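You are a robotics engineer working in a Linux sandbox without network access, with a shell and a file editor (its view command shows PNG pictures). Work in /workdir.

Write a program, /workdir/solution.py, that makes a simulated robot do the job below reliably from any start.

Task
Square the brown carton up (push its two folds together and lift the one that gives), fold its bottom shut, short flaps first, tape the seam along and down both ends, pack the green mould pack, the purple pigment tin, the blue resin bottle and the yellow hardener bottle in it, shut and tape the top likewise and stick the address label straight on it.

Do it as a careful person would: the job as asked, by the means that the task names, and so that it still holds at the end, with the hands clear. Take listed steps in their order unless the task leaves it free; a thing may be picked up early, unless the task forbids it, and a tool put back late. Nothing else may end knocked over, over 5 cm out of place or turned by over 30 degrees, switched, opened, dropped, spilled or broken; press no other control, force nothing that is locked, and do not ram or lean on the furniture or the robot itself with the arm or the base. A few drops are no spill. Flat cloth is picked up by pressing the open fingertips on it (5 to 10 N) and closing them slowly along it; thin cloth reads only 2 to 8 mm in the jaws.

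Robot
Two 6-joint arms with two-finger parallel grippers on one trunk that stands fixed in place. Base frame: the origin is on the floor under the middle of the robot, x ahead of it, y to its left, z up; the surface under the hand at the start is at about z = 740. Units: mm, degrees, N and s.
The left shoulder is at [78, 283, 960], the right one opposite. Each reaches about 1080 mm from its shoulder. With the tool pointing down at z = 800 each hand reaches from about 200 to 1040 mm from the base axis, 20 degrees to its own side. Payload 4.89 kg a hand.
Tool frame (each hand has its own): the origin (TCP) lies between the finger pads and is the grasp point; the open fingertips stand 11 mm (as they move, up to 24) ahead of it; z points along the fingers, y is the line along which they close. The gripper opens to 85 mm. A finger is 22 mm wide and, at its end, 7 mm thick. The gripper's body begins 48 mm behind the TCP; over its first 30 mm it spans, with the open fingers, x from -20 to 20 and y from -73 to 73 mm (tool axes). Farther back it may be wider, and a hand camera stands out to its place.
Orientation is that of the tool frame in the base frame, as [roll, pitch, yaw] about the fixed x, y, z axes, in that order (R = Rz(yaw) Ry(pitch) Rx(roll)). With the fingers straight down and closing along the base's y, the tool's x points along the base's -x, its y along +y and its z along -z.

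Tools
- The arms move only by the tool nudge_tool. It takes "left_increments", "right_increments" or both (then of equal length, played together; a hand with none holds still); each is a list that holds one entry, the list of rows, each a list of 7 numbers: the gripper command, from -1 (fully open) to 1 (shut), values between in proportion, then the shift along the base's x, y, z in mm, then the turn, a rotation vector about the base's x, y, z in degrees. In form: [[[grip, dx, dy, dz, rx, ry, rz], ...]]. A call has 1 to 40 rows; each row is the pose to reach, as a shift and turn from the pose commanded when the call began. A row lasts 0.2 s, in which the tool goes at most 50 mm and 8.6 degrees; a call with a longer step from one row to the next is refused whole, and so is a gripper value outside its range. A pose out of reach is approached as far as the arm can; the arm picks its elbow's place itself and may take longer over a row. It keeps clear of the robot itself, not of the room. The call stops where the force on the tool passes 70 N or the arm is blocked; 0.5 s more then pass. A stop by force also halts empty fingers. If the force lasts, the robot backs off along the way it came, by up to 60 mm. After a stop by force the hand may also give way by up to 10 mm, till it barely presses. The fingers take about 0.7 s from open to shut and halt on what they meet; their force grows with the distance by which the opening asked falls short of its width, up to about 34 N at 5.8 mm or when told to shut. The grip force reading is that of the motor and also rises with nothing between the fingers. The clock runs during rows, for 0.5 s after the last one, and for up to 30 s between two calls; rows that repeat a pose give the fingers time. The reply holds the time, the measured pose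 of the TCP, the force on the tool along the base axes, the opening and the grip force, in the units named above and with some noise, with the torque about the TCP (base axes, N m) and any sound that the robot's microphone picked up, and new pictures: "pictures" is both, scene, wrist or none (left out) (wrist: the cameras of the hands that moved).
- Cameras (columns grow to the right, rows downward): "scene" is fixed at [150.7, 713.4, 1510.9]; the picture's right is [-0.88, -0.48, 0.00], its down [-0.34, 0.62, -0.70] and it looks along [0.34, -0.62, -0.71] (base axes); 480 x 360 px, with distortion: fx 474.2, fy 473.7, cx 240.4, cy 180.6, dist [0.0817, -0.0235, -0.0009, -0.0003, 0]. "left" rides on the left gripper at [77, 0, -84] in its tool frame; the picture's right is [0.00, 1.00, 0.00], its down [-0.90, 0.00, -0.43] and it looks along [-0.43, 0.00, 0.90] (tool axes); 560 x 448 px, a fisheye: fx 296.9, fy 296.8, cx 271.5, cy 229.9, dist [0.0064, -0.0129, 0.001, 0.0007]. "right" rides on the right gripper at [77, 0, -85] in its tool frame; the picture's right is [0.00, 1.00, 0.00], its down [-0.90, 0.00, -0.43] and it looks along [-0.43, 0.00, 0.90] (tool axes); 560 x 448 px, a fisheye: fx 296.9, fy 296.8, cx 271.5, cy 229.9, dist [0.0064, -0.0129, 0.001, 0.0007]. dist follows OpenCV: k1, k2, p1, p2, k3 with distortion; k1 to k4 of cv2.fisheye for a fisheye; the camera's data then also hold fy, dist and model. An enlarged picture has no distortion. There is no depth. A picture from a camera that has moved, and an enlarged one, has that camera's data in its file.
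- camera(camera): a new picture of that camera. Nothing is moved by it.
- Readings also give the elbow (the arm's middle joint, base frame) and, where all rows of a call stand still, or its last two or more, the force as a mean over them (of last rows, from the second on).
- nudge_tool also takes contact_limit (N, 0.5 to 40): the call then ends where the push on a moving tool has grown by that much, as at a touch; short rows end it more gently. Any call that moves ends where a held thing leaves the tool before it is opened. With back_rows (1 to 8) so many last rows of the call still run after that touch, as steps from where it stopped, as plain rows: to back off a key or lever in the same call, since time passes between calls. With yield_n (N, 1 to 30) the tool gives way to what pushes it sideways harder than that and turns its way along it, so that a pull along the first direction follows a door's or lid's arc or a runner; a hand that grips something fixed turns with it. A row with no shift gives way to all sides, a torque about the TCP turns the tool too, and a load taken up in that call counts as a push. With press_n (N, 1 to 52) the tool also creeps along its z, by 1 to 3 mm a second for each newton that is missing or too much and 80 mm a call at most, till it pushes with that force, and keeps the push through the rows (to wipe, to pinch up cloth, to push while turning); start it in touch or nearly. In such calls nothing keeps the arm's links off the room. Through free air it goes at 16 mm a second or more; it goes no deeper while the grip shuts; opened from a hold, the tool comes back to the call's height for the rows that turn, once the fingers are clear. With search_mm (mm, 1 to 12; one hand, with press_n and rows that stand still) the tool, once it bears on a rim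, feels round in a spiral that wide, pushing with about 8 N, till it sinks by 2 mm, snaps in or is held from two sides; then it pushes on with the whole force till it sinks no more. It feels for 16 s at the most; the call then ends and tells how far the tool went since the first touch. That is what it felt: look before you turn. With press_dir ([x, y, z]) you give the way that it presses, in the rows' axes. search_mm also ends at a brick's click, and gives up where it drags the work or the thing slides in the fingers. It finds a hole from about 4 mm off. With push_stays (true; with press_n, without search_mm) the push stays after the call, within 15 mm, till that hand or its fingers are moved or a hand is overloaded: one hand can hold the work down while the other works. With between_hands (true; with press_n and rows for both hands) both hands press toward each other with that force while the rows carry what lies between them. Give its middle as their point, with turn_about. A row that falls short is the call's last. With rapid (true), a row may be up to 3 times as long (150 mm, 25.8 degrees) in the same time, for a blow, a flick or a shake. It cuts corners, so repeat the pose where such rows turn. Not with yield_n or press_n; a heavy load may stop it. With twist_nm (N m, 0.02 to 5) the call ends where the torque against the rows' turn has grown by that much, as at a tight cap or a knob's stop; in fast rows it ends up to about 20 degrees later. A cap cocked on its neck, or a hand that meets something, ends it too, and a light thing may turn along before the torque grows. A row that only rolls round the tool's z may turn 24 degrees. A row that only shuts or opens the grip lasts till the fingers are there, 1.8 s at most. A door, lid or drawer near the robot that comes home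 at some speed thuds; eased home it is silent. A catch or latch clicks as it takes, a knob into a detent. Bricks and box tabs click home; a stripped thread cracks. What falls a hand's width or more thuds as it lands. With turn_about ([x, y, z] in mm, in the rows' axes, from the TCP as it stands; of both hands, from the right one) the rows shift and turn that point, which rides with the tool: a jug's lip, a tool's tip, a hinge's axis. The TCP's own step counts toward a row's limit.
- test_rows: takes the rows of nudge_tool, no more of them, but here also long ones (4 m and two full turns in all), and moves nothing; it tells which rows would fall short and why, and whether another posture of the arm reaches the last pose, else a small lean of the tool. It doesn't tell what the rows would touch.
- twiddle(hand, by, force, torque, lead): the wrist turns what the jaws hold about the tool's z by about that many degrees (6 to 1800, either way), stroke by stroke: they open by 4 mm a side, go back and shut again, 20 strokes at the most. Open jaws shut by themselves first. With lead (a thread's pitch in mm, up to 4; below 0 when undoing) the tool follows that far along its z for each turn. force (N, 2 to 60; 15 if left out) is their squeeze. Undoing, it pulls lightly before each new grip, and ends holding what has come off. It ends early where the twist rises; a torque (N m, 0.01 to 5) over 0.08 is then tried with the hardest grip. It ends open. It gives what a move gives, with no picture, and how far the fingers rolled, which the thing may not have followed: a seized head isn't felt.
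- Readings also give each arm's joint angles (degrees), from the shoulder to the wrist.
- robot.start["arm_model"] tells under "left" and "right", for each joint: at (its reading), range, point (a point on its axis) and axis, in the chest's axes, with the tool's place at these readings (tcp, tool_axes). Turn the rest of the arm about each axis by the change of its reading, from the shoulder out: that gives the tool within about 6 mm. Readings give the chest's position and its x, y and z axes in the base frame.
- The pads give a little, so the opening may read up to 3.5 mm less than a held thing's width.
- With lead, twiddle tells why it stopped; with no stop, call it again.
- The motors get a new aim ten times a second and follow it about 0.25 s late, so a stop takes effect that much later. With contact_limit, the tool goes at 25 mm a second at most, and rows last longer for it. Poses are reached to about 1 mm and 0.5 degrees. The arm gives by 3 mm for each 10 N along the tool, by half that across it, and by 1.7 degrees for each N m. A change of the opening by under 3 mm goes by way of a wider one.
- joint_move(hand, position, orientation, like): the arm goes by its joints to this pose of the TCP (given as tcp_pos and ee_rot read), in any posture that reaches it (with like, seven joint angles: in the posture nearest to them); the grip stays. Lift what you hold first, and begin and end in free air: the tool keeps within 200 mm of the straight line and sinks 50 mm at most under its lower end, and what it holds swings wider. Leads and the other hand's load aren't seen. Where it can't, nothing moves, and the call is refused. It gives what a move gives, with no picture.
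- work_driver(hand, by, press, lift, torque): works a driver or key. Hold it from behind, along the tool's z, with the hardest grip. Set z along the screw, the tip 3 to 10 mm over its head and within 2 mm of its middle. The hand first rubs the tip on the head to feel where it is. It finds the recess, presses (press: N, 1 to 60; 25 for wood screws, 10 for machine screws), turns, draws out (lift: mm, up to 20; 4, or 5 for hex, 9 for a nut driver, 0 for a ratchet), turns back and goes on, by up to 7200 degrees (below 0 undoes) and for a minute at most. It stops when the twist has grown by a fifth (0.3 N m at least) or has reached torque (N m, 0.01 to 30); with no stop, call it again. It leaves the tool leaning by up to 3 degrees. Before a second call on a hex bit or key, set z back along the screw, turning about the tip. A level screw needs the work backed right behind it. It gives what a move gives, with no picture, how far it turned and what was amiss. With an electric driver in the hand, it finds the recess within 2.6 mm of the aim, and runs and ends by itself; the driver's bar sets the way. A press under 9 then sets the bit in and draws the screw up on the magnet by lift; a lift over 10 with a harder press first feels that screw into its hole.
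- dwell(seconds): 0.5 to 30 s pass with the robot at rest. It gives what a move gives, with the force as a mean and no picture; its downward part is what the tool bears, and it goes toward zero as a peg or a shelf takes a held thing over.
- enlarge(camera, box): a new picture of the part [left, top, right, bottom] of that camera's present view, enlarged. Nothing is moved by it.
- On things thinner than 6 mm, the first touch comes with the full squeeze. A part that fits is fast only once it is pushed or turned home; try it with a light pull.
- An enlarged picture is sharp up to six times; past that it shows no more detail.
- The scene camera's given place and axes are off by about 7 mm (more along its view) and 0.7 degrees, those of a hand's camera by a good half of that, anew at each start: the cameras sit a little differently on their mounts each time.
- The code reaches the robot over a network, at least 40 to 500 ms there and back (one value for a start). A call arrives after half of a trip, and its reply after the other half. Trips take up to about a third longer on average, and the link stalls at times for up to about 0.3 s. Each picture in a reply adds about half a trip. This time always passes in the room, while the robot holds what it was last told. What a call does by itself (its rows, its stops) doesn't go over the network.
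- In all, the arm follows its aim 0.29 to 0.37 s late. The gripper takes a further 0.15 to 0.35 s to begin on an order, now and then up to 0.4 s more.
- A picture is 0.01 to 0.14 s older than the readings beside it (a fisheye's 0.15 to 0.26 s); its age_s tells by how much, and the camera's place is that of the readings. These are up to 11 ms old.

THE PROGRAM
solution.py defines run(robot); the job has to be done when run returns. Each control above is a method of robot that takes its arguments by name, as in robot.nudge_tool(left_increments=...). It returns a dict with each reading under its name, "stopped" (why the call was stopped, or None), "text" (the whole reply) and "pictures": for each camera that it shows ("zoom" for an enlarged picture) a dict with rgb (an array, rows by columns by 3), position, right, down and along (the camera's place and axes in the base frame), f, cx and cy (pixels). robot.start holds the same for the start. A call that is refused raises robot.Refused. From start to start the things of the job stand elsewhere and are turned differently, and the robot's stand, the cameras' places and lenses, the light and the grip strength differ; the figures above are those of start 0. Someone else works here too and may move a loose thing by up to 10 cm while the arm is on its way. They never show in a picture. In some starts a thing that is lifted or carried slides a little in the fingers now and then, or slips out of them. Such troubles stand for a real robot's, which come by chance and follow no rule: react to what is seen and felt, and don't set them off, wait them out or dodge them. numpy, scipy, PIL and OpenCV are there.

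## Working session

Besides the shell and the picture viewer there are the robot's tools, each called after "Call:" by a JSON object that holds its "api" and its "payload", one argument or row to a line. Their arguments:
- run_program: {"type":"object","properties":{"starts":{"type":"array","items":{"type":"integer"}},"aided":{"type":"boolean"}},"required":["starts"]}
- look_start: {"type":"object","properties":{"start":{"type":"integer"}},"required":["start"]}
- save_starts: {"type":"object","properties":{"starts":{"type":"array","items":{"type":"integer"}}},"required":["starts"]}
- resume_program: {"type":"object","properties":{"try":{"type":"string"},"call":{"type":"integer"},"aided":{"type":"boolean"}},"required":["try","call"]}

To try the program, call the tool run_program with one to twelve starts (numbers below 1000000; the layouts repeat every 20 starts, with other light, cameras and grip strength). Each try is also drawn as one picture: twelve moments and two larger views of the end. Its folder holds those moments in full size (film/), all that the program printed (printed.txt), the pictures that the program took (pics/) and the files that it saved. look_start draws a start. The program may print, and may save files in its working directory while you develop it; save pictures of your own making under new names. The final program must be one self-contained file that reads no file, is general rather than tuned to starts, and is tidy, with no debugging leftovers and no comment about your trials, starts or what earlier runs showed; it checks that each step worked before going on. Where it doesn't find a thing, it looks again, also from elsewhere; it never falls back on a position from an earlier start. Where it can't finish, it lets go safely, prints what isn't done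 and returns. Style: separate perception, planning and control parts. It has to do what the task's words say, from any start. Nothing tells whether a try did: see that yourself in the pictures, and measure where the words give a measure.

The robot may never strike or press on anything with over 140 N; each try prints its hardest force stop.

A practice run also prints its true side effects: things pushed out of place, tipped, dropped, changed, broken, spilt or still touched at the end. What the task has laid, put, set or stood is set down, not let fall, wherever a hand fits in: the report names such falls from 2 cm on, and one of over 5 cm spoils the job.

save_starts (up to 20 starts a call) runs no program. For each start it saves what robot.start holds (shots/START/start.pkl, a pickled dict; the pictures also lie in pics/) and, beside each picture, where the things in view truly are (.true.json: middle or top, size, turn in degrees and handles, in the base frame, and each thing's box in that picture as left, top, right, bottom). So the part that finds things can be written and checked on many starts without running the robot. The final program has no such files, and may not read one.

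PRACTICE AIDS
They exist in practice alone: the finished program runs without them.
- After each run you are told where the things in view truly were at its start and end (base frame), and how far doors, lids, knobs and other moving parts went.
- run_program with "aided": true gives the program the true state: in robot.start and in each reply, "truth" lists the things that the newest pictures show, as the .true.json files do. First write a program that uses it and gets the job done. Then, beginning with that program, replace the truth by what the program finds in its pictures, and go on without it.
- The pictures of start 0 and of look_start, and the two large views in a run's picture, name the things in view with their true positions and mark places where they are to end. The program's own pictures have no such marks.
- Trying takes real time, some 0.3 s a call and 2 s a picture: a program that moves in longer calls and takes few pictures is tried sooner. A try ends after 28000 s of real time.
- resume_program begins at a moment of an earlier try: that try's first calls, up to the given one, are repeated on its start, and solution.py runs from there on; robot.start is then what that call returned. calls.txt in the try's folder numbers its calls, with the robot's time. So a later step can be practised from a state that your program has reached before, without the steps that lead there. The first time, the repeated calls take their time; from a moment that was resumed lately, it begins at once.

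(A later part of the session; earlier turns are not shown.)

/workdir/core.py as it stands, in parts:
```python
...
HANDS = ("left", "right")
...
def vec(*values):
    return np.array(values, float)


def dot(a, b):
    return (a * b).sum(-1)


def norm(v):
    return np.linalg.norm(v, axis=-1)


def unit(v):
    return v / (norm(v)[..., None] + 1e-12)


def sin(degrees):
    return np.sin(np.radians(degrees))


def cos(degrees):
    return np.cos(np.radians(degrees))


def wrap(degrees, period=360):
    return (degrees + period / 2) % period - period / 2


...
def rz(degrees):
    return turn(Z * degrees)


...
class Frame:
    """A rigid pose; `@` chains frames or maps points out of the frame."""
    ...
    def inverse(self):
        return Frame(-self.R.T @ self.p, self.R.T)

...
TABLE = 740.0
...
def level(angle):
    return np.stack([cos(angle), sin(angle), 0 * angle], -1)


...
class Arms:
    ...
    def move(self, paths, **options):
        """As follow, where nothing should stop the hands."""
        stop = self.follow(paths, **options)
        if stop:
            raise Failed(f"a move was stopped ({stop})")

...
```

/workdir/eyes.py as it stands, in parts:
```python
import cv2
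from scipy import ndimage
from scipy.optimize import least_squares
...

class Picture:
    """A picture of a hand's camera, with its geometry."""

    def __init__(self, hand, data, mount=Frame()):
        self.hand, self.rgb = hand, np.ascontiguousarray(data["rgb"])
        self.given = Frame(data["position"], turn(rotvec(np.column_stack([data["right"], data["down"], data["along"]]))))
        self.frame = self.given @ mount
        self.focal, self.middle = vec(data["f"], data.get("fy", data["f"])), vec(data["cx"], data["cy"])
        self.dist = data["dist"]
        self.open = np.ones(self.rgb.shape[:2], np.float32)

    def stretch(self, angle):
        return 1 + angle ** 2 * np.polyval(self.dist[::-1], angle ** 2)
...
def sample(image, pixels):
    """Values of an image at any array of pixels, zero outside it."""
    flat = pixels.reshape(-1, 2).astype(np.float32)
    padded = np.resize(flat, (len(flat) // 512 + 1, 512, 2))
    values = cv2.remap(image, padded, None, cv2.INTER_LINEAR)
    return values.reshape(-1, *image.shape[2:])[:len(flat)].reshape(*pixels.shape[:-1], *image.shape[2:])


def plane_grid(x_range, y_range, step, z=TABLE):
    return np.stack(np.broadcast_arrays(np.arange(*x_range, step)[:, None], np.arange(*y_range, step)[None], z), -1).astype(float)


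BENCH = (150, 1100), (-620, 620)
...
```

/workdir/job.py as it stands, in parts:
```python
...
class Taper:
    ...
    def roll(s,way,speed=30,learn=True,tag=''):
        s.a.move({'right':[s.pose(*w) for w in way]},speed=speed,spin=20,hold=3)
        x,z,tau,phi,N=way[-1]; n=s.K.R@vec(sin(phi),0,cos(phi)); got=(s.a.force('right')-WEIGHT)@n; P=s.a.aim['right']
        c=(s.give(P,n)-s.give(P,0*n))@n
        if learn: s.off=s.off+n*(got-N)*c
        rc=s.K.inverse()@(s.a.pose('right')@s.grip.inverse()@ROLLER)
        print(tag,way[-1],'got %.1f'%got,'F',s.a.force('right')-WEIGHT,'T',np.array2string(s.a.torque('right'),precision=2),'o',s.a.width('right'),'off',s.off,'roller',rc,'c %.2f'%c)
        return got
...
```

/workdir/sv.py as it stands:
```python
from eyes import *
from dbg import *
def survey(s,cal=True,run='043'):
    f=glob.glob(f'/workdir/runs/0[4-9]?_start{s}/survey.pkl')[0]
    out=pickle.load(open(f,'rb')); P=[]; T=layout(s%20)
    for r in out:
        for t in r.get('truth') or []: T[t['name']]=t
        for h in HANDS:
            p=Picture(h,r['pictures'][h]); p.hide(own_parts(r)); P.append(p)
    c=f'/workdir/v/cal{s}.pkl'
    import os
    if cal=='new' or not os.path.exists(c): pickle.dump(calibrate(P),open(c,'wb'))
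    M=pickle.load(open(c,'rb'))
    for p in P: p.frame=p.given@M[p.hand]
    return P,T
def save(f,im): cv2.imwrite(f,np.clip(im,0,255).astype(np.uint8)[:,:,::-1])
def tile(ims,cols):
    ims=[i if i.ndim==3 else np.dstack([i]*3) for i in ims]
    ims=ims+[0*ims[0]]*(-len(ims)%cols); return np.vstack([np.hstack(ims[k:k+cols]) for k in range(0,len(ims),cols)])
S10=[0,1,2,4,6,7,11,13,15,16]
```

```bash
cd /workdir; python3 - <<'E'
s=open('eyes.py').read()
s=s.replace('''        self.open = np.ones(self.rgb.shape[:2], np.float32)
''','''        self.open = np.ones(self.rgb.shape[:2], np.float32)
        self.wood = vec(120, 100, 75)
''')
s=s.replace('''class Picture:
    """A picture of a hand's camera, with its geometry."""
''','''COLOURS = {  # log red/green and log blue/green against the table's wood, their spread, log brightness from and to
    "green": (-0.51, -0.02, 0.11, -0.9, 1), "purple": (0.15, 0.82, 0.17, -1.2, 1), "blue": (-0.56, 0.62, 0.17, -1, 1),
    "yellow": (0.03, -0.85, 0.25, -0.9, 1), "red": (0.68, 0.16, 0.2, -0.8, 1), "orange": (0.19, -0.38, 0.13, -1, 1),
    "white": (-0.16, 0.22, 0.08, 0.25, 2), "dark": (-0.2, 0.27, 0.1, -2, -0.1), "mat": (0.06, 0.38, 0.08, -0.6, 1),
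    "wood": (0.0, -0.01, 0.07, -0.9, 1), "card": (0.02, -0.06, 0.04, -0.9, 1)}


class Image:
    """Colours and edges of an image whose `project` maps points to pixels."""

    @functools.cached_property
    def logs(self):
        return np.log((self.rgb + 4.0) / (self.wood + 4)).astype(np.float32)

    @functools.lru_cache(200)
    def colour(self, name):
        """How well each pixel shows a colour, from 0 to 1."""
        red, blue, spread, darkest, brightest = COLOURS[name]
        logs = cv2.GaussianBlur(self.logs, (0, 0), 0.7)
        off = ((logs[..., 0] - logs[..., 1] - red) ** 2 + (logs[..., 2] - logs[..., 1] - blue) ** 2) / spread ** 2
        bright = logs.max(-1)
        return (self.open / (1 + off ** 2) * np.clip(np.minimum(bright - darkest, brightest - bright) * 6, 0, 1)).astype(np.float32)

    @functools.lru_cache(30)
    def edges(self, blur):
        """Edge strength from 0 to 1, as a vector at twice the edge's angle."""
        logs = cv2.GaussianBlur(self.logs, (0, 0), 0.9)
        across, down = (cv2.Sobel(logs, cv2.CV_32F, *order, scale=1 / 8) for order in ((1, 0), (0, 1)))
        field = np.dstack([dot(across, across) - dot(down, down), 2 * dot(across, down)])
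        size = norm(field)[..., None] + 1e-9
        field = field / size * (np.sqrt(size) / (np.sqrt(size) + 0.04)) * self.open[..., None]
        return cv2.GaussianBlur(field.astype(np.float32), (0, 0), blur) * np.float32(np.sqrt(max(1, blur / 1.5)))


class Mosaic(Image):
    """The bench from straight above at one height: the median of all pictures."""

    def __init__(self, pictures, z, step=2.0):
        self.grid, self.step, self.wood = plane_grid(*BENCH, step, z), step, vec(120, 100, 75)
        layers = []
        for picture in pictures:
            pixels = picture.project(self.grid)
            layers.append(np.where(sample(picture.open, pixels)[..., None] > 0.99, sample(picture.logs, pixels), np.inf))
        count = np.isfinite(layers).sum(0)
        self.open = (count[..., 0] > 0).astype(np.float32)
        bright = np.array(layers)[..., 1:2]
        with np.errstate(invalid="ignore"):
            parts = np.concatenate([bright, np.nan_to_num(layers - bright, nan=np.inf)], -1)
        middle = np.nan_to_num(np.take_along_axis(np.sort(parts, 0), count[None, ..., :1] // 2 % len(layers), 0)[0], posinf=0)
        self.logs = (middle[..., :1] + middle[..., 1:]).astype(np.float32)

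    def project(self, points):
        return (points[..., 1::-1] - self.grid[0, 0, 1::-1]) / self.step


class Picture(Image):
    """A picture of a hand's camera, with its geometry."""
''')
s=s.replace('import cv2\n','import functools\nimport cv2\n')
s+='''

def wood_colour(pictures):
    """The colour of the table's wood in one camera, for its white balance."""
    grid = plane_grid((300, 800), (-200, 350), 6.0)
    logs = np.log(np.vstack([sample(p.rgb, p.project(grid))[sample(p.open, p.project(grid)) > 0.99] for p in pictures]) + 1.0)
    logs = logs[(np.abs(logs[:, 0] - logs[:, 2] - 0.55) < 0.35) & (np.diff(logs) < 0).all(1)]
    return np.exp(np.median(logs - logs[:, 1:2], 0) + np.median(logs[:, 1]))


# ---------------------------------------------------------------- perception: matching


def on_table(x, y, yaw=0.0, z=TABLE):
    return Frame((x, y, z), rz(yaw))


def ring(radius, x=0, y=0, count=12):
    return vec(x, y) + radius * level(np.arange(count) * 360 / count)[:, :2]


def patch(xs, ys):
    return np.array([(x, y) for x in xs for y in ys], float)


def match_colours(pictures, marks, window, yaws, step, base=TABLE):
    """Scores a thing's marks (colour, height, points, weight) all over a window. Returns scores, places and yaws."""
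    margin = int(max(norm(points).max() for _, _, points, _ in marks) / step) + 1
    ranges = [(low - margin * step, high + margin * step) for low, high in window]
    layers = {}
    for height in {height for _, height, _, _ in marks}:
        grid = plane_grid(*ranges, step, base + height)
        pixels = [picture.project(grid) for picture in pictures]
        seen = sum(sample(picture.open, at) for picture, at in zip(pictures, pixels))
        for colour in {colour for colour, at, _, _ in marks if at == height}:
            layers[colour, height] = sum(sample(p.colour(colour), at) for p, at in zip(pictures, pixels)) / (seen + 0.03 * len(pictures))
    places = grid[margin:-margin, margin:-margin, :2]
    scores = np.zeros((len(yaws), *places.shape[:2]), np.float32)
    for score, yaw in zip(scores, yaws):
        for colour, height, points, weight in marks:
            for i, j in np.rint(points @ rz(yaw)[:2, :2].T / step).astype(int) + margin:
                score += weight / len(points) * layers[colour, height][i:i + len(score), j:j + score.shape[1]]
    return scores.max(0), places, np.asarray(yaws)[scores.argmax(0)]


def spot(pictures, marks, window, yaws, step=4.0, base=TABLE, allowed=None):
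    """The best match of a thing's marks, and its score."""
    scores, places, turns = match_colours(pictures, marks, window, yaws, step, base)
    if allowed is not None:
        scores = np.where(allowed(places), scores, -1)
    best = np.unravel_index(scores.argmax(), scores.shape)
    fine = turns[best] + np.arange(-4, 4.1, 1) * (len(yaws) > 1)
    scores, places, turns = match_colours(pictures, marks, around(places[best], 2 * step), np.unique(fine), 1.0, base)
    scores = cv2.GaussianBlur(scores, (0, 0), 1.0)
    best = np.unravel_index(scores.argmax(), scores.shape)
    return on_table(*places[best], turns[best], base), float(scores[best])


def around(place, reach):
    return [(middle - reach, middle + reach) for middle in place[:2]]


def line(start, end, gap=8.0):
    """Points along an edge, each with the edge's direction."""
    start, end = vec(*start), vec(*end)
    count = max(2, int(norm(end - start) / gap))
    return np.array([(start + (end - start) * (k + 0.5) / count, unit(end - start)) for k in range(count)])


def outline(corners, gap=8.0):
    return np.vstack([line(a, b, gap) for a, b in zip(corners, np.roll(corners, -1, 0))])


def circle(radius, z, x=0, y=0, count=20):
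    angles = np.arange(count) * 360 / count
    return np.stack([vec(x, y, z) + radius * level(angles), level(angles + 90)], 1)


def rectangle(x_range, y_range, z, gap=8.0):
    return outline([(x_range[i], y_range[j], z) for i, j in ((0, 0), (0, 1), (1, 1), (1, 0))], gap)


def edge_strength(image, points, directions, blur):
    """How strongly an image shows an edge at each point, along its direction."""
    pixels = image.project(points)
    way = unit(image.project(points + directions) - pixels)
    field = sample(image.edges(blur), pixels)
    return field[..., 0] * (way[..., 1] ** 2 - way[..., 0] ** 2) - field[..., 1] * 2 * way[..., 0] * way[..., 1]


def match_edges(views, pose, moves, blur):
    """Mean edge strength for shifts and turns (x, y, yaw) of a pose. A view is an image and the edges that it shows."""
    total, count = 0, 0
    c, s = cos(moves[:, 2:]), sin(moves[:, 2:])
    for image, edges in views:
        x, y, z = np.moveaxis(edges @ pose.R.T, -1, 0).reshape(3, 1, -1)
        moved = np.stack([c * x - s * y, s * x + c * y, z + 0 * c], -1).reshape(len(moves), -1, 2, 3)
        points = moved[:, :, 0] + pose.p + (moves * (1, 1, 0))[:, None]
        total, count = total + edge_strength(image, points, moved[:, :, 1], blur).sum(1), count + len(edges)
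    return total / max(count, 1)


def lattice(reach, step, turn_reach, turn_step):
    shifts, turns = (np.arange(-int(r / s), int(r / s) + 1) * s for r, s in ((reach, step), (turn_reach, turn_step)))
    return np.stack(np.meshgrid(shifts, shifts, turns), -1).reshape(-1, 3)


def moved(pose, move):
    return Frame(pose.p + (*move[:2], 0), rz(move[2]) @ pose.R)


def align(views, pose, reach, turn_reach=0.0):
    """Shifts and turns a pose until its edges lie on those in the pictures. Returns it with its score."""
    radius = max(norm(edges[:, 0, :2]).max(initial=10) for _, edges in views)
    step = np.clip(reach / 6, 1, 6)
    while True:
        turn_step = np.degrees(step / radius) * 1.3
        moves = lattice(reach, step, turn_reach, turn_step)
        scores = np.concatenate([match_edges(views, pose, part, max(0.7, round(step * 0.6, 1))) for part in np.array_split(moves, len(moves) // 3000 + 1)])
        pose = moved(pose, moves[scores.argmax()])
        if step < 0.4:
            return pose, float(scores.max())
        reach, step, turn_reach = 1.51 * step, step / 2, 1.51 * turn_step * (turn_reach > 0)


# ---------------------------------------------------------------- perception: the things


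class Item:
    """One of the goods."""

    def __init__(self, name, colour, width, height, square=False, cap=0):
        self.name, self.colour, self.width, self.height, self.square, self.cap = name, colour, width, height, square, cap
        body = height - 1.6 * cap
        self.yaws = np.arange(0, 90, 7.5) if square else [0.0]
        rim = lambda radius: rectangle((-radius, radius), (-radius, radius), 0, 12)[:, 0, :2] if square else ring(radius)
        self.marks = [(colour, body - 2, rim(width / 2 - 4), 0.6), (colour, body / 2, ring(width / 4), 0.4),
                      (colour, body - 2, rim(width / 2 + 5), -0.5)]
        if cap:
            self.marks = [(colour, body - 8, ring(width / 2 - 5), 0.4), (colour, 15, ring(width / 4), 0.3),
                          (colour, body / 2, ring(width / 2 + 7), -0.3),
                          ("white", height, ring(cap - 4), 0.4), ("white", height, ring(cap + 5), -0.3)]
        half = width / 2
        self.edges = rectangle((-half, half), (-half, half), height, 6) if square else circle(cap or half, height)


GOODS = (Item("green mould pack", "green", 55, 42, square=True), Item("purple pigment tin", "purple", 41, 32),
         Item("blue resin bottle", "blue", 38, 80, cap=12), Item("yellow hardener bottle", "yellow", 31, 70, cap=12))
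GUN_MARKS = [("red", 53, ring(26, 36.5, 8), 0.3), ("orange", 53, ring(46, 36.5, 8), 0.3), ("red", 53, ring(46, 36.5, 8), -0.3),
             ("red", 40, patch(range(-145, -35, 12), (-24, -12)), 0.4), ("red", 40, patch(range(-145, -35, 12), (-37, 1)), -0.3)]
GUN_EDGES = np.vstack([circle(38, 53, 36.5, 8, 28), circle(54.5, 53, 36.5, 8, 28),
                       line((-145, -29, 40), (-35, -29, 40), 5), line((-145, -7, 40), (-35, -7, 40), 5)])
LABEL_HEIGHT = 75
LABEL_MARKS = [("white", LABEL_HEIGHT, np.vstack([patch(range(-45, 50, 10), (-23, 23)), patch((-46, 46), (-12, 0, 12))]), 0.7),
               ("white", LABEL_HEIGHT, np.vstack([patch(range(-45, 50, 10), (-33, 33)), patch((-57, 58), (-12, 0, 12))]), -0.7),
               ("dark", 10, patch(range(25, 140, 20), (-25, 0, 25)), 0.3)]
LABEL_EDGES = rectangle((-50, 50), (-27, 27), LABEL_HEIGHT - 0.5, 6)
LEAFLET_MARKS = [("white", 8, patch((12,), range(-200, 201, 20)), 0.6), ("white", 8, patch((-8,), range(-200, 201, 20)), -0.6),
                 ("white", 8, patch((10, 20), (-202, 202)), 0.2), ("white", 8, patch((5, 12), (-222, 222)), -0.2),
                 ("white", 140, patch((102,), range(-200, 201, 20)), 0.2)]
FLAT_EDGES = np.vstack([line((s * x0, y0, z), (s * x1, y1, z), gap) for s in (1, -1) for x0, y0, x1, y1, z, gap in (
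    (112, 155, 112, 30, 9, 10), (116, 25, 116, -158, 10, 10), (47, 155, 47, 30, 9, 14), (51, 25, 51, -158, 10, 14),
    (53, 30, 110, 30, 11, 4), (53, 26, 110, 26, 11, 4), (0, 157, 110, 156, 7, 10), (0, -163, 50, -163, 7, 10), (53, -159, 114, -159, 7, 10))])
'''
open('eyes.py','w').write(s)
s=open('sv.py').read()
s=s.replace("    for p in P: p.frame=p.given@M[p.hand]\n","    W={h:wood_colour([p for p in P if p.hand==h]) for h in HANDS}\n    for p in P: p.frame=p.given@M[p.hand]; p.wood=W[p.hand]\n")
open('sv.py','w').write(s)
E
cat > t1.py <<'E'
from sv import *
def err(f,c,yaw,per=360): return '(%4.1f %4.1f %4.1f)'%(*(f.p-c)[:2],wrap(f.yaw-yaw,per) if per else 0)
for s in S10:
    P,T=survey(s); t0=time.time(); o=[]
    for it in GOODS:
        sc,pl,_=match_colours(P,it.marks,BENCH,it.yaws,4.); t=T[it.name]; second=sc[norm(pl-t['centre'][:2])>50].max()
        f,s1=spot(P,it.marks,BENCH,it.yaws); g,s2=align([(p,it.edges) for p in P],f,4,6*it.square); per=90*it.square
        o.append('%s %.2f/%.2f %s %s %.2f\n  '%(it.colour[:3],s1,second,err(f,t['centre'],t['yaw'],per),err(g,t['centre'],t['yaw'],per),s2))
    t=T['red tape gun']; f,s1=spot(P,GUN_MARKS,BENCH,np.arange(0,360,6)); g,s2=align([(p,GUN_EDGES) for p in P],f,4,3); o.append('gun %.2f %s %s %.2f'%(s1,err(f,t['centre'],t['yaw']),err(g,t['centre'],t['yaw']),s2))
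    t=T['address label']; f,s1=spot(P,LABEL_MARKS,BENCH,np.arange(0,360,6)); g,s2=align([(p,LABEL_EDGES) for p in P],f,4,3); o.append('lab %.2f %s %s %.2f'%(s1,err(f,t['centre'],t['yaw']+90),err(g,t['centre'],t['yaw']+90),s2))
    f,s1=spot(P,LEAFLET_MARKS,BENCH,np.arange(-80,81,3)); f2,s2=spot(P,LEAFLET_MARKS,BENCH,np.arange(-80,81,3),allowed=lambda pl:norm(pl-f.p[:2])>380)
    for ff,ss in ((f,s1),(f2,s2)):
        ts=[T[n] for n in T if 'leaflet' in n]; t=min(ts,key=lambda t:norm(ff.p-t['centre'])) if ts else t
        o.append('\n   leaf %.2f %s %.1f'%(ss,(ff.inverse()@t['centre'])[:2],wrap(ff.yaw-t['yaw']-90)))
    print(s,'%.0fs'%(time.time()-t0),*o)
E
python3 t1.py
```

```text
0 14s gre 0.46/0.22 ( 4.0  4.0  0.5) ( 1.5  1.5  0.5) 0.43
   pur 0.65/0.01 ( 2.0  1.0  0.0) ( 0.8  1.2  0.0) 0.48
   blu 0.70/0.21 ( 1.0  2.0  0.0) ( 1.0  1.5  0.0) 0.51
   yel 0.57/0.30 (-1.0  1.0  0.0) (-0.5  1.8  0.0) 0.68
   gun 0.71 ( 0.0  1.0  0.0) (-0.5  3.5  0.1) 0.55 lab 0.81 ( 2.0  3.0  1.0) ( 0.5  1.8  0.3) 0.66 
   leaf 0.86 [103.9  -3.6] 0.0 
   leaf 0.86 [104.  -3.] 0.0
1 13s gre 0.54/0.30 ( 2.0  2.0 -2.0) (-0.8  0.5 -0.5) 0.53
   pur 0.50/0.05 ( 3.0  4.0  0.0) (-0.2  0.5  0.0) 0.41
   blu 0.72/0.20 (-1.0  2.0  0.0) (-1.0  1.2  0.0) 0.65
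   yel 0.58/0.32 (-2.0  1.0  0.0) (-1.0  0.5  0.0) 0.66
   gun 0.76 (-1.0 -1.0 -1.0) (-1.0  1.5  0.0) 0.60 lab 0.83 ( 0.0  0.0  0.0) (-1.2  0.8  0.3) 0.67 
   leaf 0.87 [104.   -2.8] -1.0 
   leaf 0.84 [105.   3.] 0.0
2 13s gre 0.52/0.25 ( 1.0  2.0 -2.5) (-0.2  0.8  0.0) 0.56
   pur 0.62/0.01 ( 1.0  1.0  0.0) (-0.2  0.5  0.0) 0.45
   blu 0.55/0.21 (-1.0  1.0  0.0) (-0.8  1.2  0.0) 0.56
   yel 0.63/0.31 (-3.0  0.0  0.0) (-1.2  0.8  0.0) 0.59
   gun 0.71 ( 0.0 -1.0  0.0) (-0.8  1.2  0.5) 0.58 lab 0.84 ( 0.0  1.0 -4.0) (-0.5  1.0  0.0) 0.71 
   leaf 0.85 [104.   3.] 0.0 
   leaf 0.79 [105.   0.] 0.0
4 13s gre 0.52/0.29 ( 0.0  2.0 -2.5) ( 0.5  0.0  0.5) 0.49
   pur 0.51/0.04 ( 3.0  3.0  0.0) ( 0.0  0.2  0.0) 0.43
   blu 0.65/0.21 ( 1.0  2.0  0.0) ( 0.2  1.0  0.0) 0.41
   yel 0.48/0.29 (-2.0  0.0  0.0) (-1.2  0.0  0.0) 0.62
   gun 0.59 ( 1.0 -1.0  1.0) ( 0.0  0.2  0.4) 0.57 lab 0.71 ( 1.0  0.0 -2.0) (-0.8  0.2  0.0) 0.66 
   leaf 0.89 [104.2  -0.5] 0.0 
   leaf 0.82 [105.   6.] 0.0
6 13s gre 0.44/0.24 ( 0.0  0.0  2.5) ( 0.8  0.8  0.5) 0.40
   pur 0.52/0.02 ( 3.0  2.0  0.0) ( 1.2  0.5  0.0) 0.42
   blu 0.64/0.20 ( 1.0  1.0  0.0) ( 0.2  0.5  0.0) 0.64
   yel 0.57/0.31 ( 1.0  0.0  0.0) ( 1.5 -0.8  0.0) 0.48
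   gun 0.54 ( 1.0  0.0  0.0) ( 0.0  2.5  0.4) 0.54 lab 0.78 ( 3.0  1.0 -1.0) ( 0.8  0.2 -0.3) 0.64 
   leaf 0.86 [103.2  -4.4] 0.0 
   leaf 0.82 [104.  -5.] 0.0
7 12s gre 0.55/0.26 ( 1.0  1.0  3.5) (-0.2  0.5  0.5) 0.53
   pur 0.75/0.01 ( 0.0  1.0  0.0) ( 0.0  1.0  0.0) 0.44
   blu 0.58/0.22 (-1.0  2.0  0.0) (-1.8  1.2  0.0) 0.50
   yel 0.59/0.28 (-2.0  2.0  0.0) (-1.2  1.0  0.0) 0.69
   gun 0.54 ( 0.0  0.0  0.0) (-1.0  1.0 -0.6) 0.53 lab 0.79 (-1.0  1.0 -1.0) (-1.5  1.5  0.7) 0.67 
   leaf 0.84 [105.   4.] 0.0 
   leaf 0.82 [104.8  -2.1] 0.0
11 12s gre 0.54/0.27 (-2.0  0.0 -0.5) ( 0.0 -0.2  0.0) 0.57
   pur 0.56/0.01 ( 1.0  1.0  0.0) ( 0.0  0.0  0.0) 0.70
   blu 0.69/0.20 (-1.0  1.0  0.0) (-1.0 -0.2  0.0) 0.50
   yel 0.52/0.27 (-2.0 -1.0  0.0) (-2.0 -0.5  0.0) 0.43
   gun 0.80 ( 0.0  0.0  0.0) (-1.5 -0.2  0.6) 0.59 lab 0.84 (-2.0 -1.0 -1.0) (-1.2 -0.5 -0.7) 0.47 
   leaf 0.81 [103.9   2.5] -1.0 
   leaf 0.52 [182.5 496.7] 3.0
13 12s gre 0.49/0.27 ( 0.0  0.0  4.5) (-0.8 -0.5 -0.1) 0.45
   pur 0.65/0.06 (-1.0 -1.0  0.0) (-1.2 -0.2  0.0) 0.64
   blu 0.60/0.21 ( 0.0  0.0  0.0) ( 0.2 -0.5  0.0) 0.52
   yel 0.63/0.28 ( 1.0 -2.0  0.0) (-0.8 -0.8  0.0) 0.52
   gun 0.67 (-1.0 -3.0  0.0) (-0.8  0.0  0.5) 0.57 lab 0.80 (-1.0 -1.0 -1.0) (-1.2  0.0  0.0) 0.65 
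   leaf 0.84 [104.1  -2.2] -1.0 
   leaf 0.88 [106.   5.] 0.0
15 12s gre 0.51/0.30 ( 0.0  0.0  3.5) (-0.5  0.2 -0.0) 0.55
   pur 0.64/0.01 ( 1.0 -1.0  0.0) ( 0.2  0.0  0.0) 0.53
   blu 0.63/0.21 (-2.0  0.0  0.0) (-1.2  0.0  0.0) 0.53
   yel 0.56/0.27 ( 1.0  0.0  0.0) ( 0.2  0.5  0.0) 0.49
   gun 0.73 ( 0.0 -1.0  0.0) (-0.2  1.0  0.0) 0.58 lab 0.84 ( 1.0  0.0  0.0) (-0.8  0.5  0.3) 0.64 
   leaf 0.82 [105.   5.] 0.0 
   leaf 0.78 [104.  -2.] 0.0
16 13s gre 0.52/0.28 (-2.0  0.0 -3.5) (-0.2  1.2  1.1) 0.54
   pur 0.55/0.02 ( 0.0  1.0  0.0) ( 0.2  0.5  0.0) 0.59
   blu 0.60/0.19 ( 0.0  1.0  0.0) (-0.5  0.5  0.0) 0.52
   yel 0.60/0.27 (-1.0  2.0  0.0) (-0.2  1.2  0.0) 0.59
   gun 0.76 (-1.0  0.0  0.0) (-1.2  2.2  0.5) 0.58 lab 0.80 (-1.0  1.0 -1.0) (-0.8  0.8  0.0) 0.51 
   leaf 0.80 [100.4  -1.1] -1.0 
   leaf 0.53 [143.4 552.6] -2.0
```

```bash
cd /workdir; cat >> eyes.py <<'E'
FLAT_MARKS = [("card", 9, patch((-100, -75, -25, 25, 75, 100), (-145, -100, -50, 0, 55, 100, 145)), 1.0),
              ("card", 9, np.vstack([patch((-128, 128), range(-150, 151, 30)), patch(range(-100, 101, 25), (-175, 170))]), -0.7)]


def find_flat(pictures, window):
    """The flat carton: x toward its top, y toward the fold with the short panel uppermost."""
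    rough, _ = spot(pictures, FLAT_MARKS, window, np.arange(0, 180, 5), 6.0)
    views = [(picture, FLAT_EDGES) for picture in pictures]
    return max((align(views, rough @ Frame(R=rz(flip)), 15, 6) for flip in (0, 180)), key=lambda found: found[1])
E
cat > t1.py <<'E'
from sv import *
ims=[]
for s in S10:
    P,T=survey(s); t0=time.time()
    i=T['brown carton inside']; F=Frame((*i['top'][:2],740),rz(i['yaw']+90))@Frame((44.5,-65,0))
    rough,s0=spot(P, FLAT_MARKS, BENCH, np.arange(0, 180, 5), 6.0); d=F.inverse()@rough; print(s,'%.2f'%s0,d.p,round(d.yaw),end=' ')
    views = [(picture, FLAT_EDGES) for picture in P]
    for flip in (0,180):
        f,sc=align(views, rough @ Frame(R=rz(flip)), 15, 6); d=F.inverse()@f; print('| %.2f'%sc,d.p,'%.1f'%d.yaw,end=' ')
    print('%.0fs'%(time.time()-t0))
    M=Mosaic(P,742); free=M.colour('wood')+M.colour('mat')
    im=(np.exp(M.logs)*M.wood); im[free<.4]*=.3; im[free<.4,2]=255; ims.append(im[::-1,::-1])
save('v/a.png',tile(ims[:9],3))
E
python3 t1.py
```

```text
0 0.90 [-0.6  1.2  0. ] 180 | 0.27 [1.6 0.8 0. ] -179.4 | 0.48 [1.9 4.6 0. ] 0.6 11s
1 0.92 [ 2.5 -1.   0. ] 0 | 0.49 [0.3 3.1 0. ] 0.0 | 0.27 [ 0.3 -2.2  0. ] -179.4 10s
2 0.90 [-1.4 -4.   0. ] 179 | 0.25 [-1.4 -5.   0. ] 179.5 | 0.47 [-1.2  1.3  0. ] -0.4 10s
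4 0.83 [1.2 0.1 0. ] 180 | 0.28 [ 1.3 -2.5  0. ] -179.3 | 0.48 [0.9 2.3 0. ] 0.4 12s
6 0.91 [2.7 2.8 0. ] -179 | 0.27 [ 0.8 -1.6  0. ] -179.8 | 0.49 [1.2 2.2 0. ] -0.2 8s
7 0.91 [-0.3  2.5  0. ] 0 | 0.45 [-0.2  4.   0. ] -0.1 | 0.25 [-0.2  0.5  0. ] -179.6 11s
11 0.86 [-3.8  2.7  0. ] 1 | 0.47 [0.9 4.3 0. ] 0.5 | 0.25 [-1.5 -3.9  0. ] -179.7 10s
13 0.88 [ 0.8 -1.1  0. ] -1 | 0.49 [-0.4  2.5  0. ] -0.4 | 0.26 [-1.  -0.9  0. ] 179.6 10s
15 0.86 [-1.8  2.6  0. ] 1 | 0.47 [0.7 2.7 0. ] -0.1 | 0.24 [-1.2 -2.3  0. ] -179.8 10s
16 0.87 [0.5 1.5 0. ] 179 | 0.26 [-0.6 -0.4  0. ] 180.0 | 0.48 [1.  3.2 0. ] -0.2 10s
```

View /workdir/v/a.png

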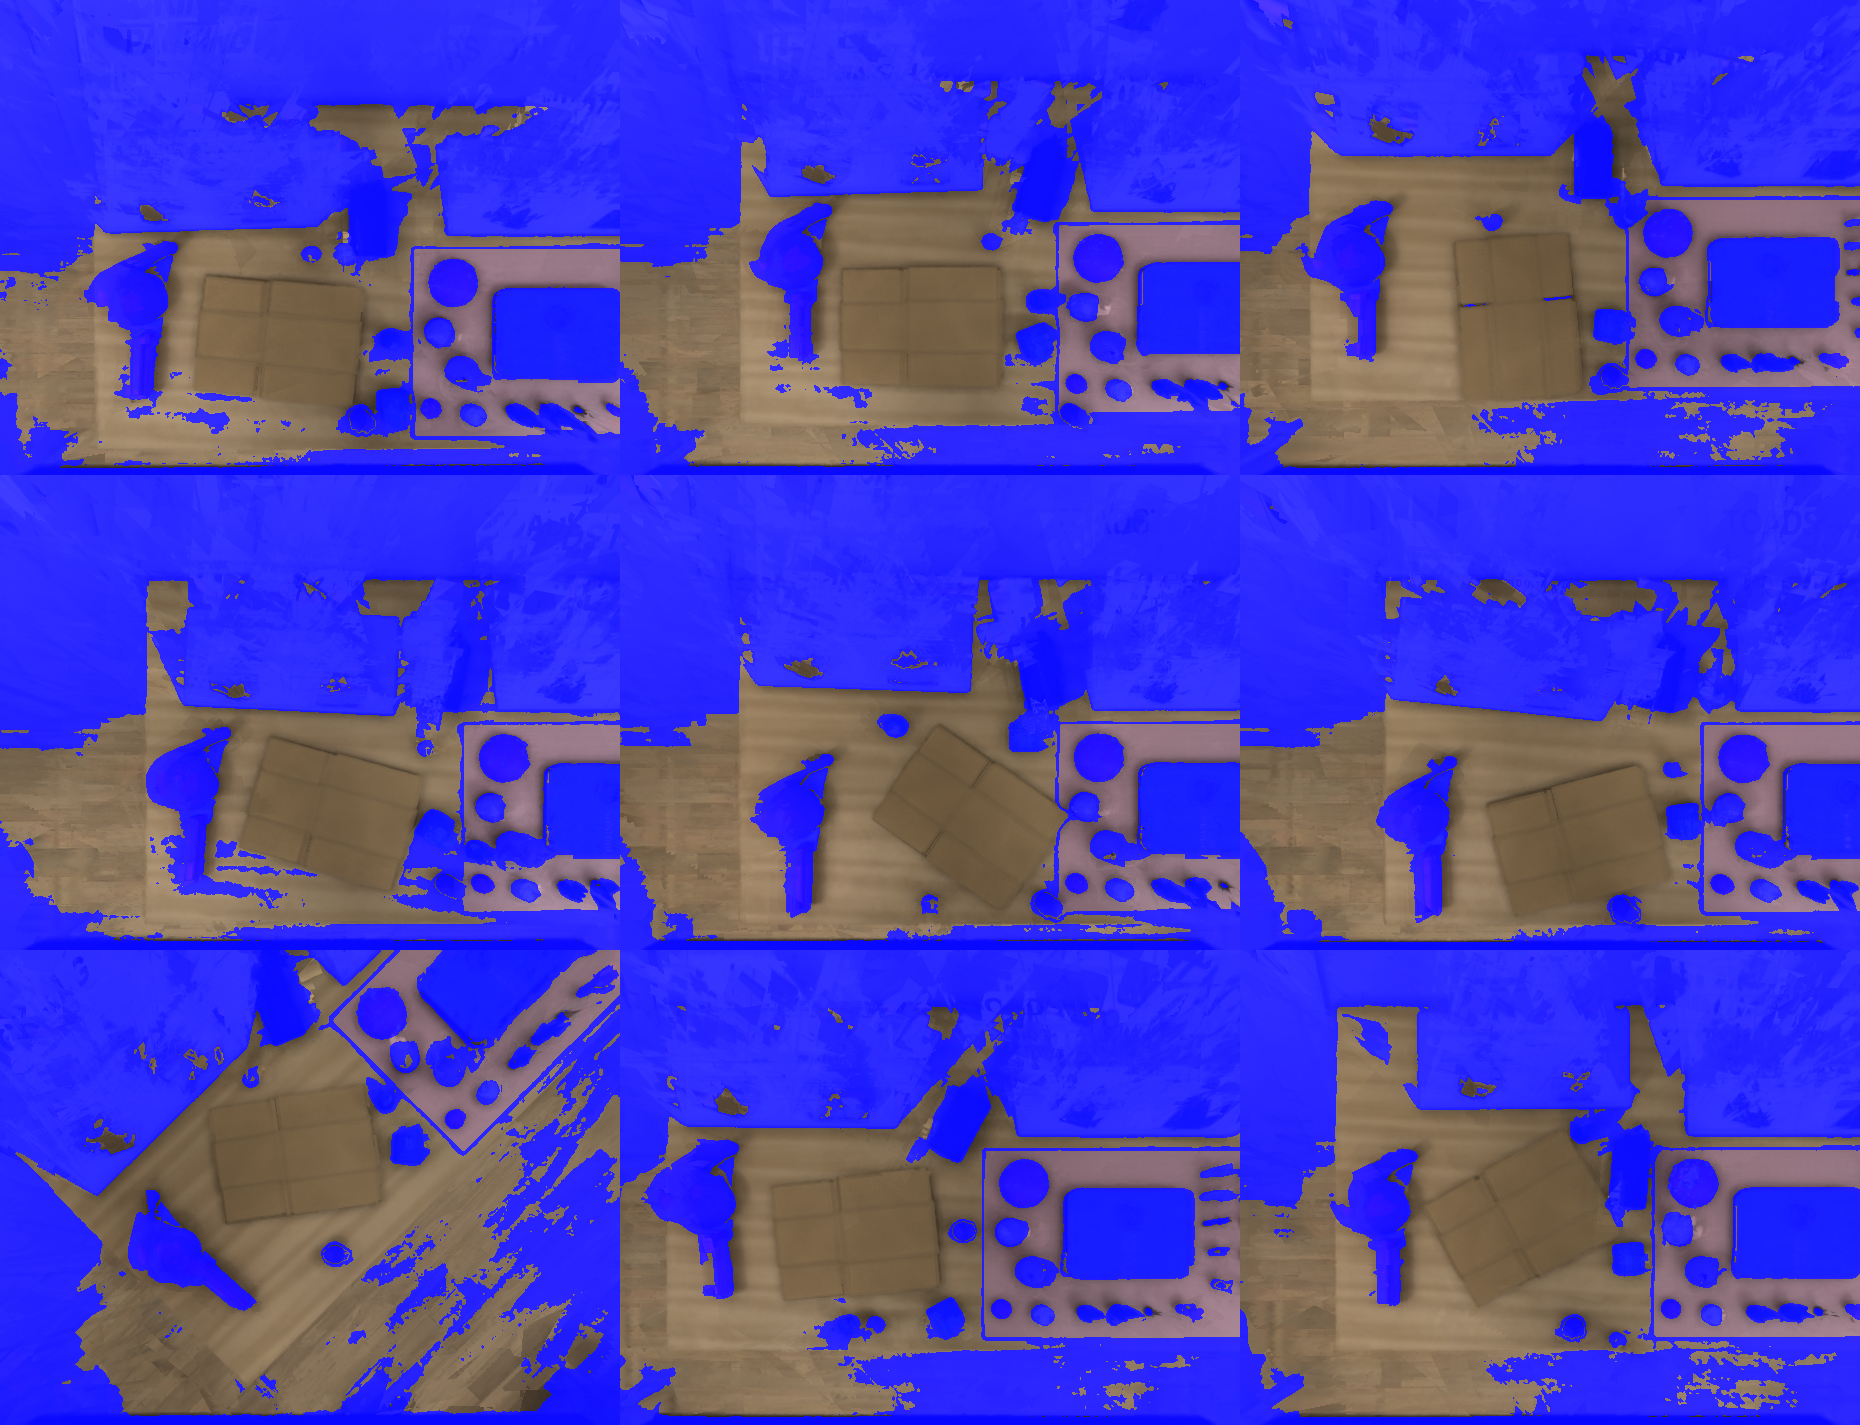

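```bash
cd /workdir; ls; wc -l *.py
```

```text
__pycache__
core.py
dbg.py
dev.py
eyes.py
geo.py
job.py
kin.py
lay.py
lib0.py
m.py
pics
runs
shots
solution.py
st.py
start0
sv.py
t1.py
ur.py
v
  372 core.py
   39 dbg.py
   83 dev.py
  340 eyes.py
   38 geo.py
  169 job.py
   45 kin.py
   27 lay.py
   24 lib0.py
   12 m.py
   13 solution.py
   42 st.py
   21 sv.py
   13 t1.py
   31 ur.py
 1269 total
```

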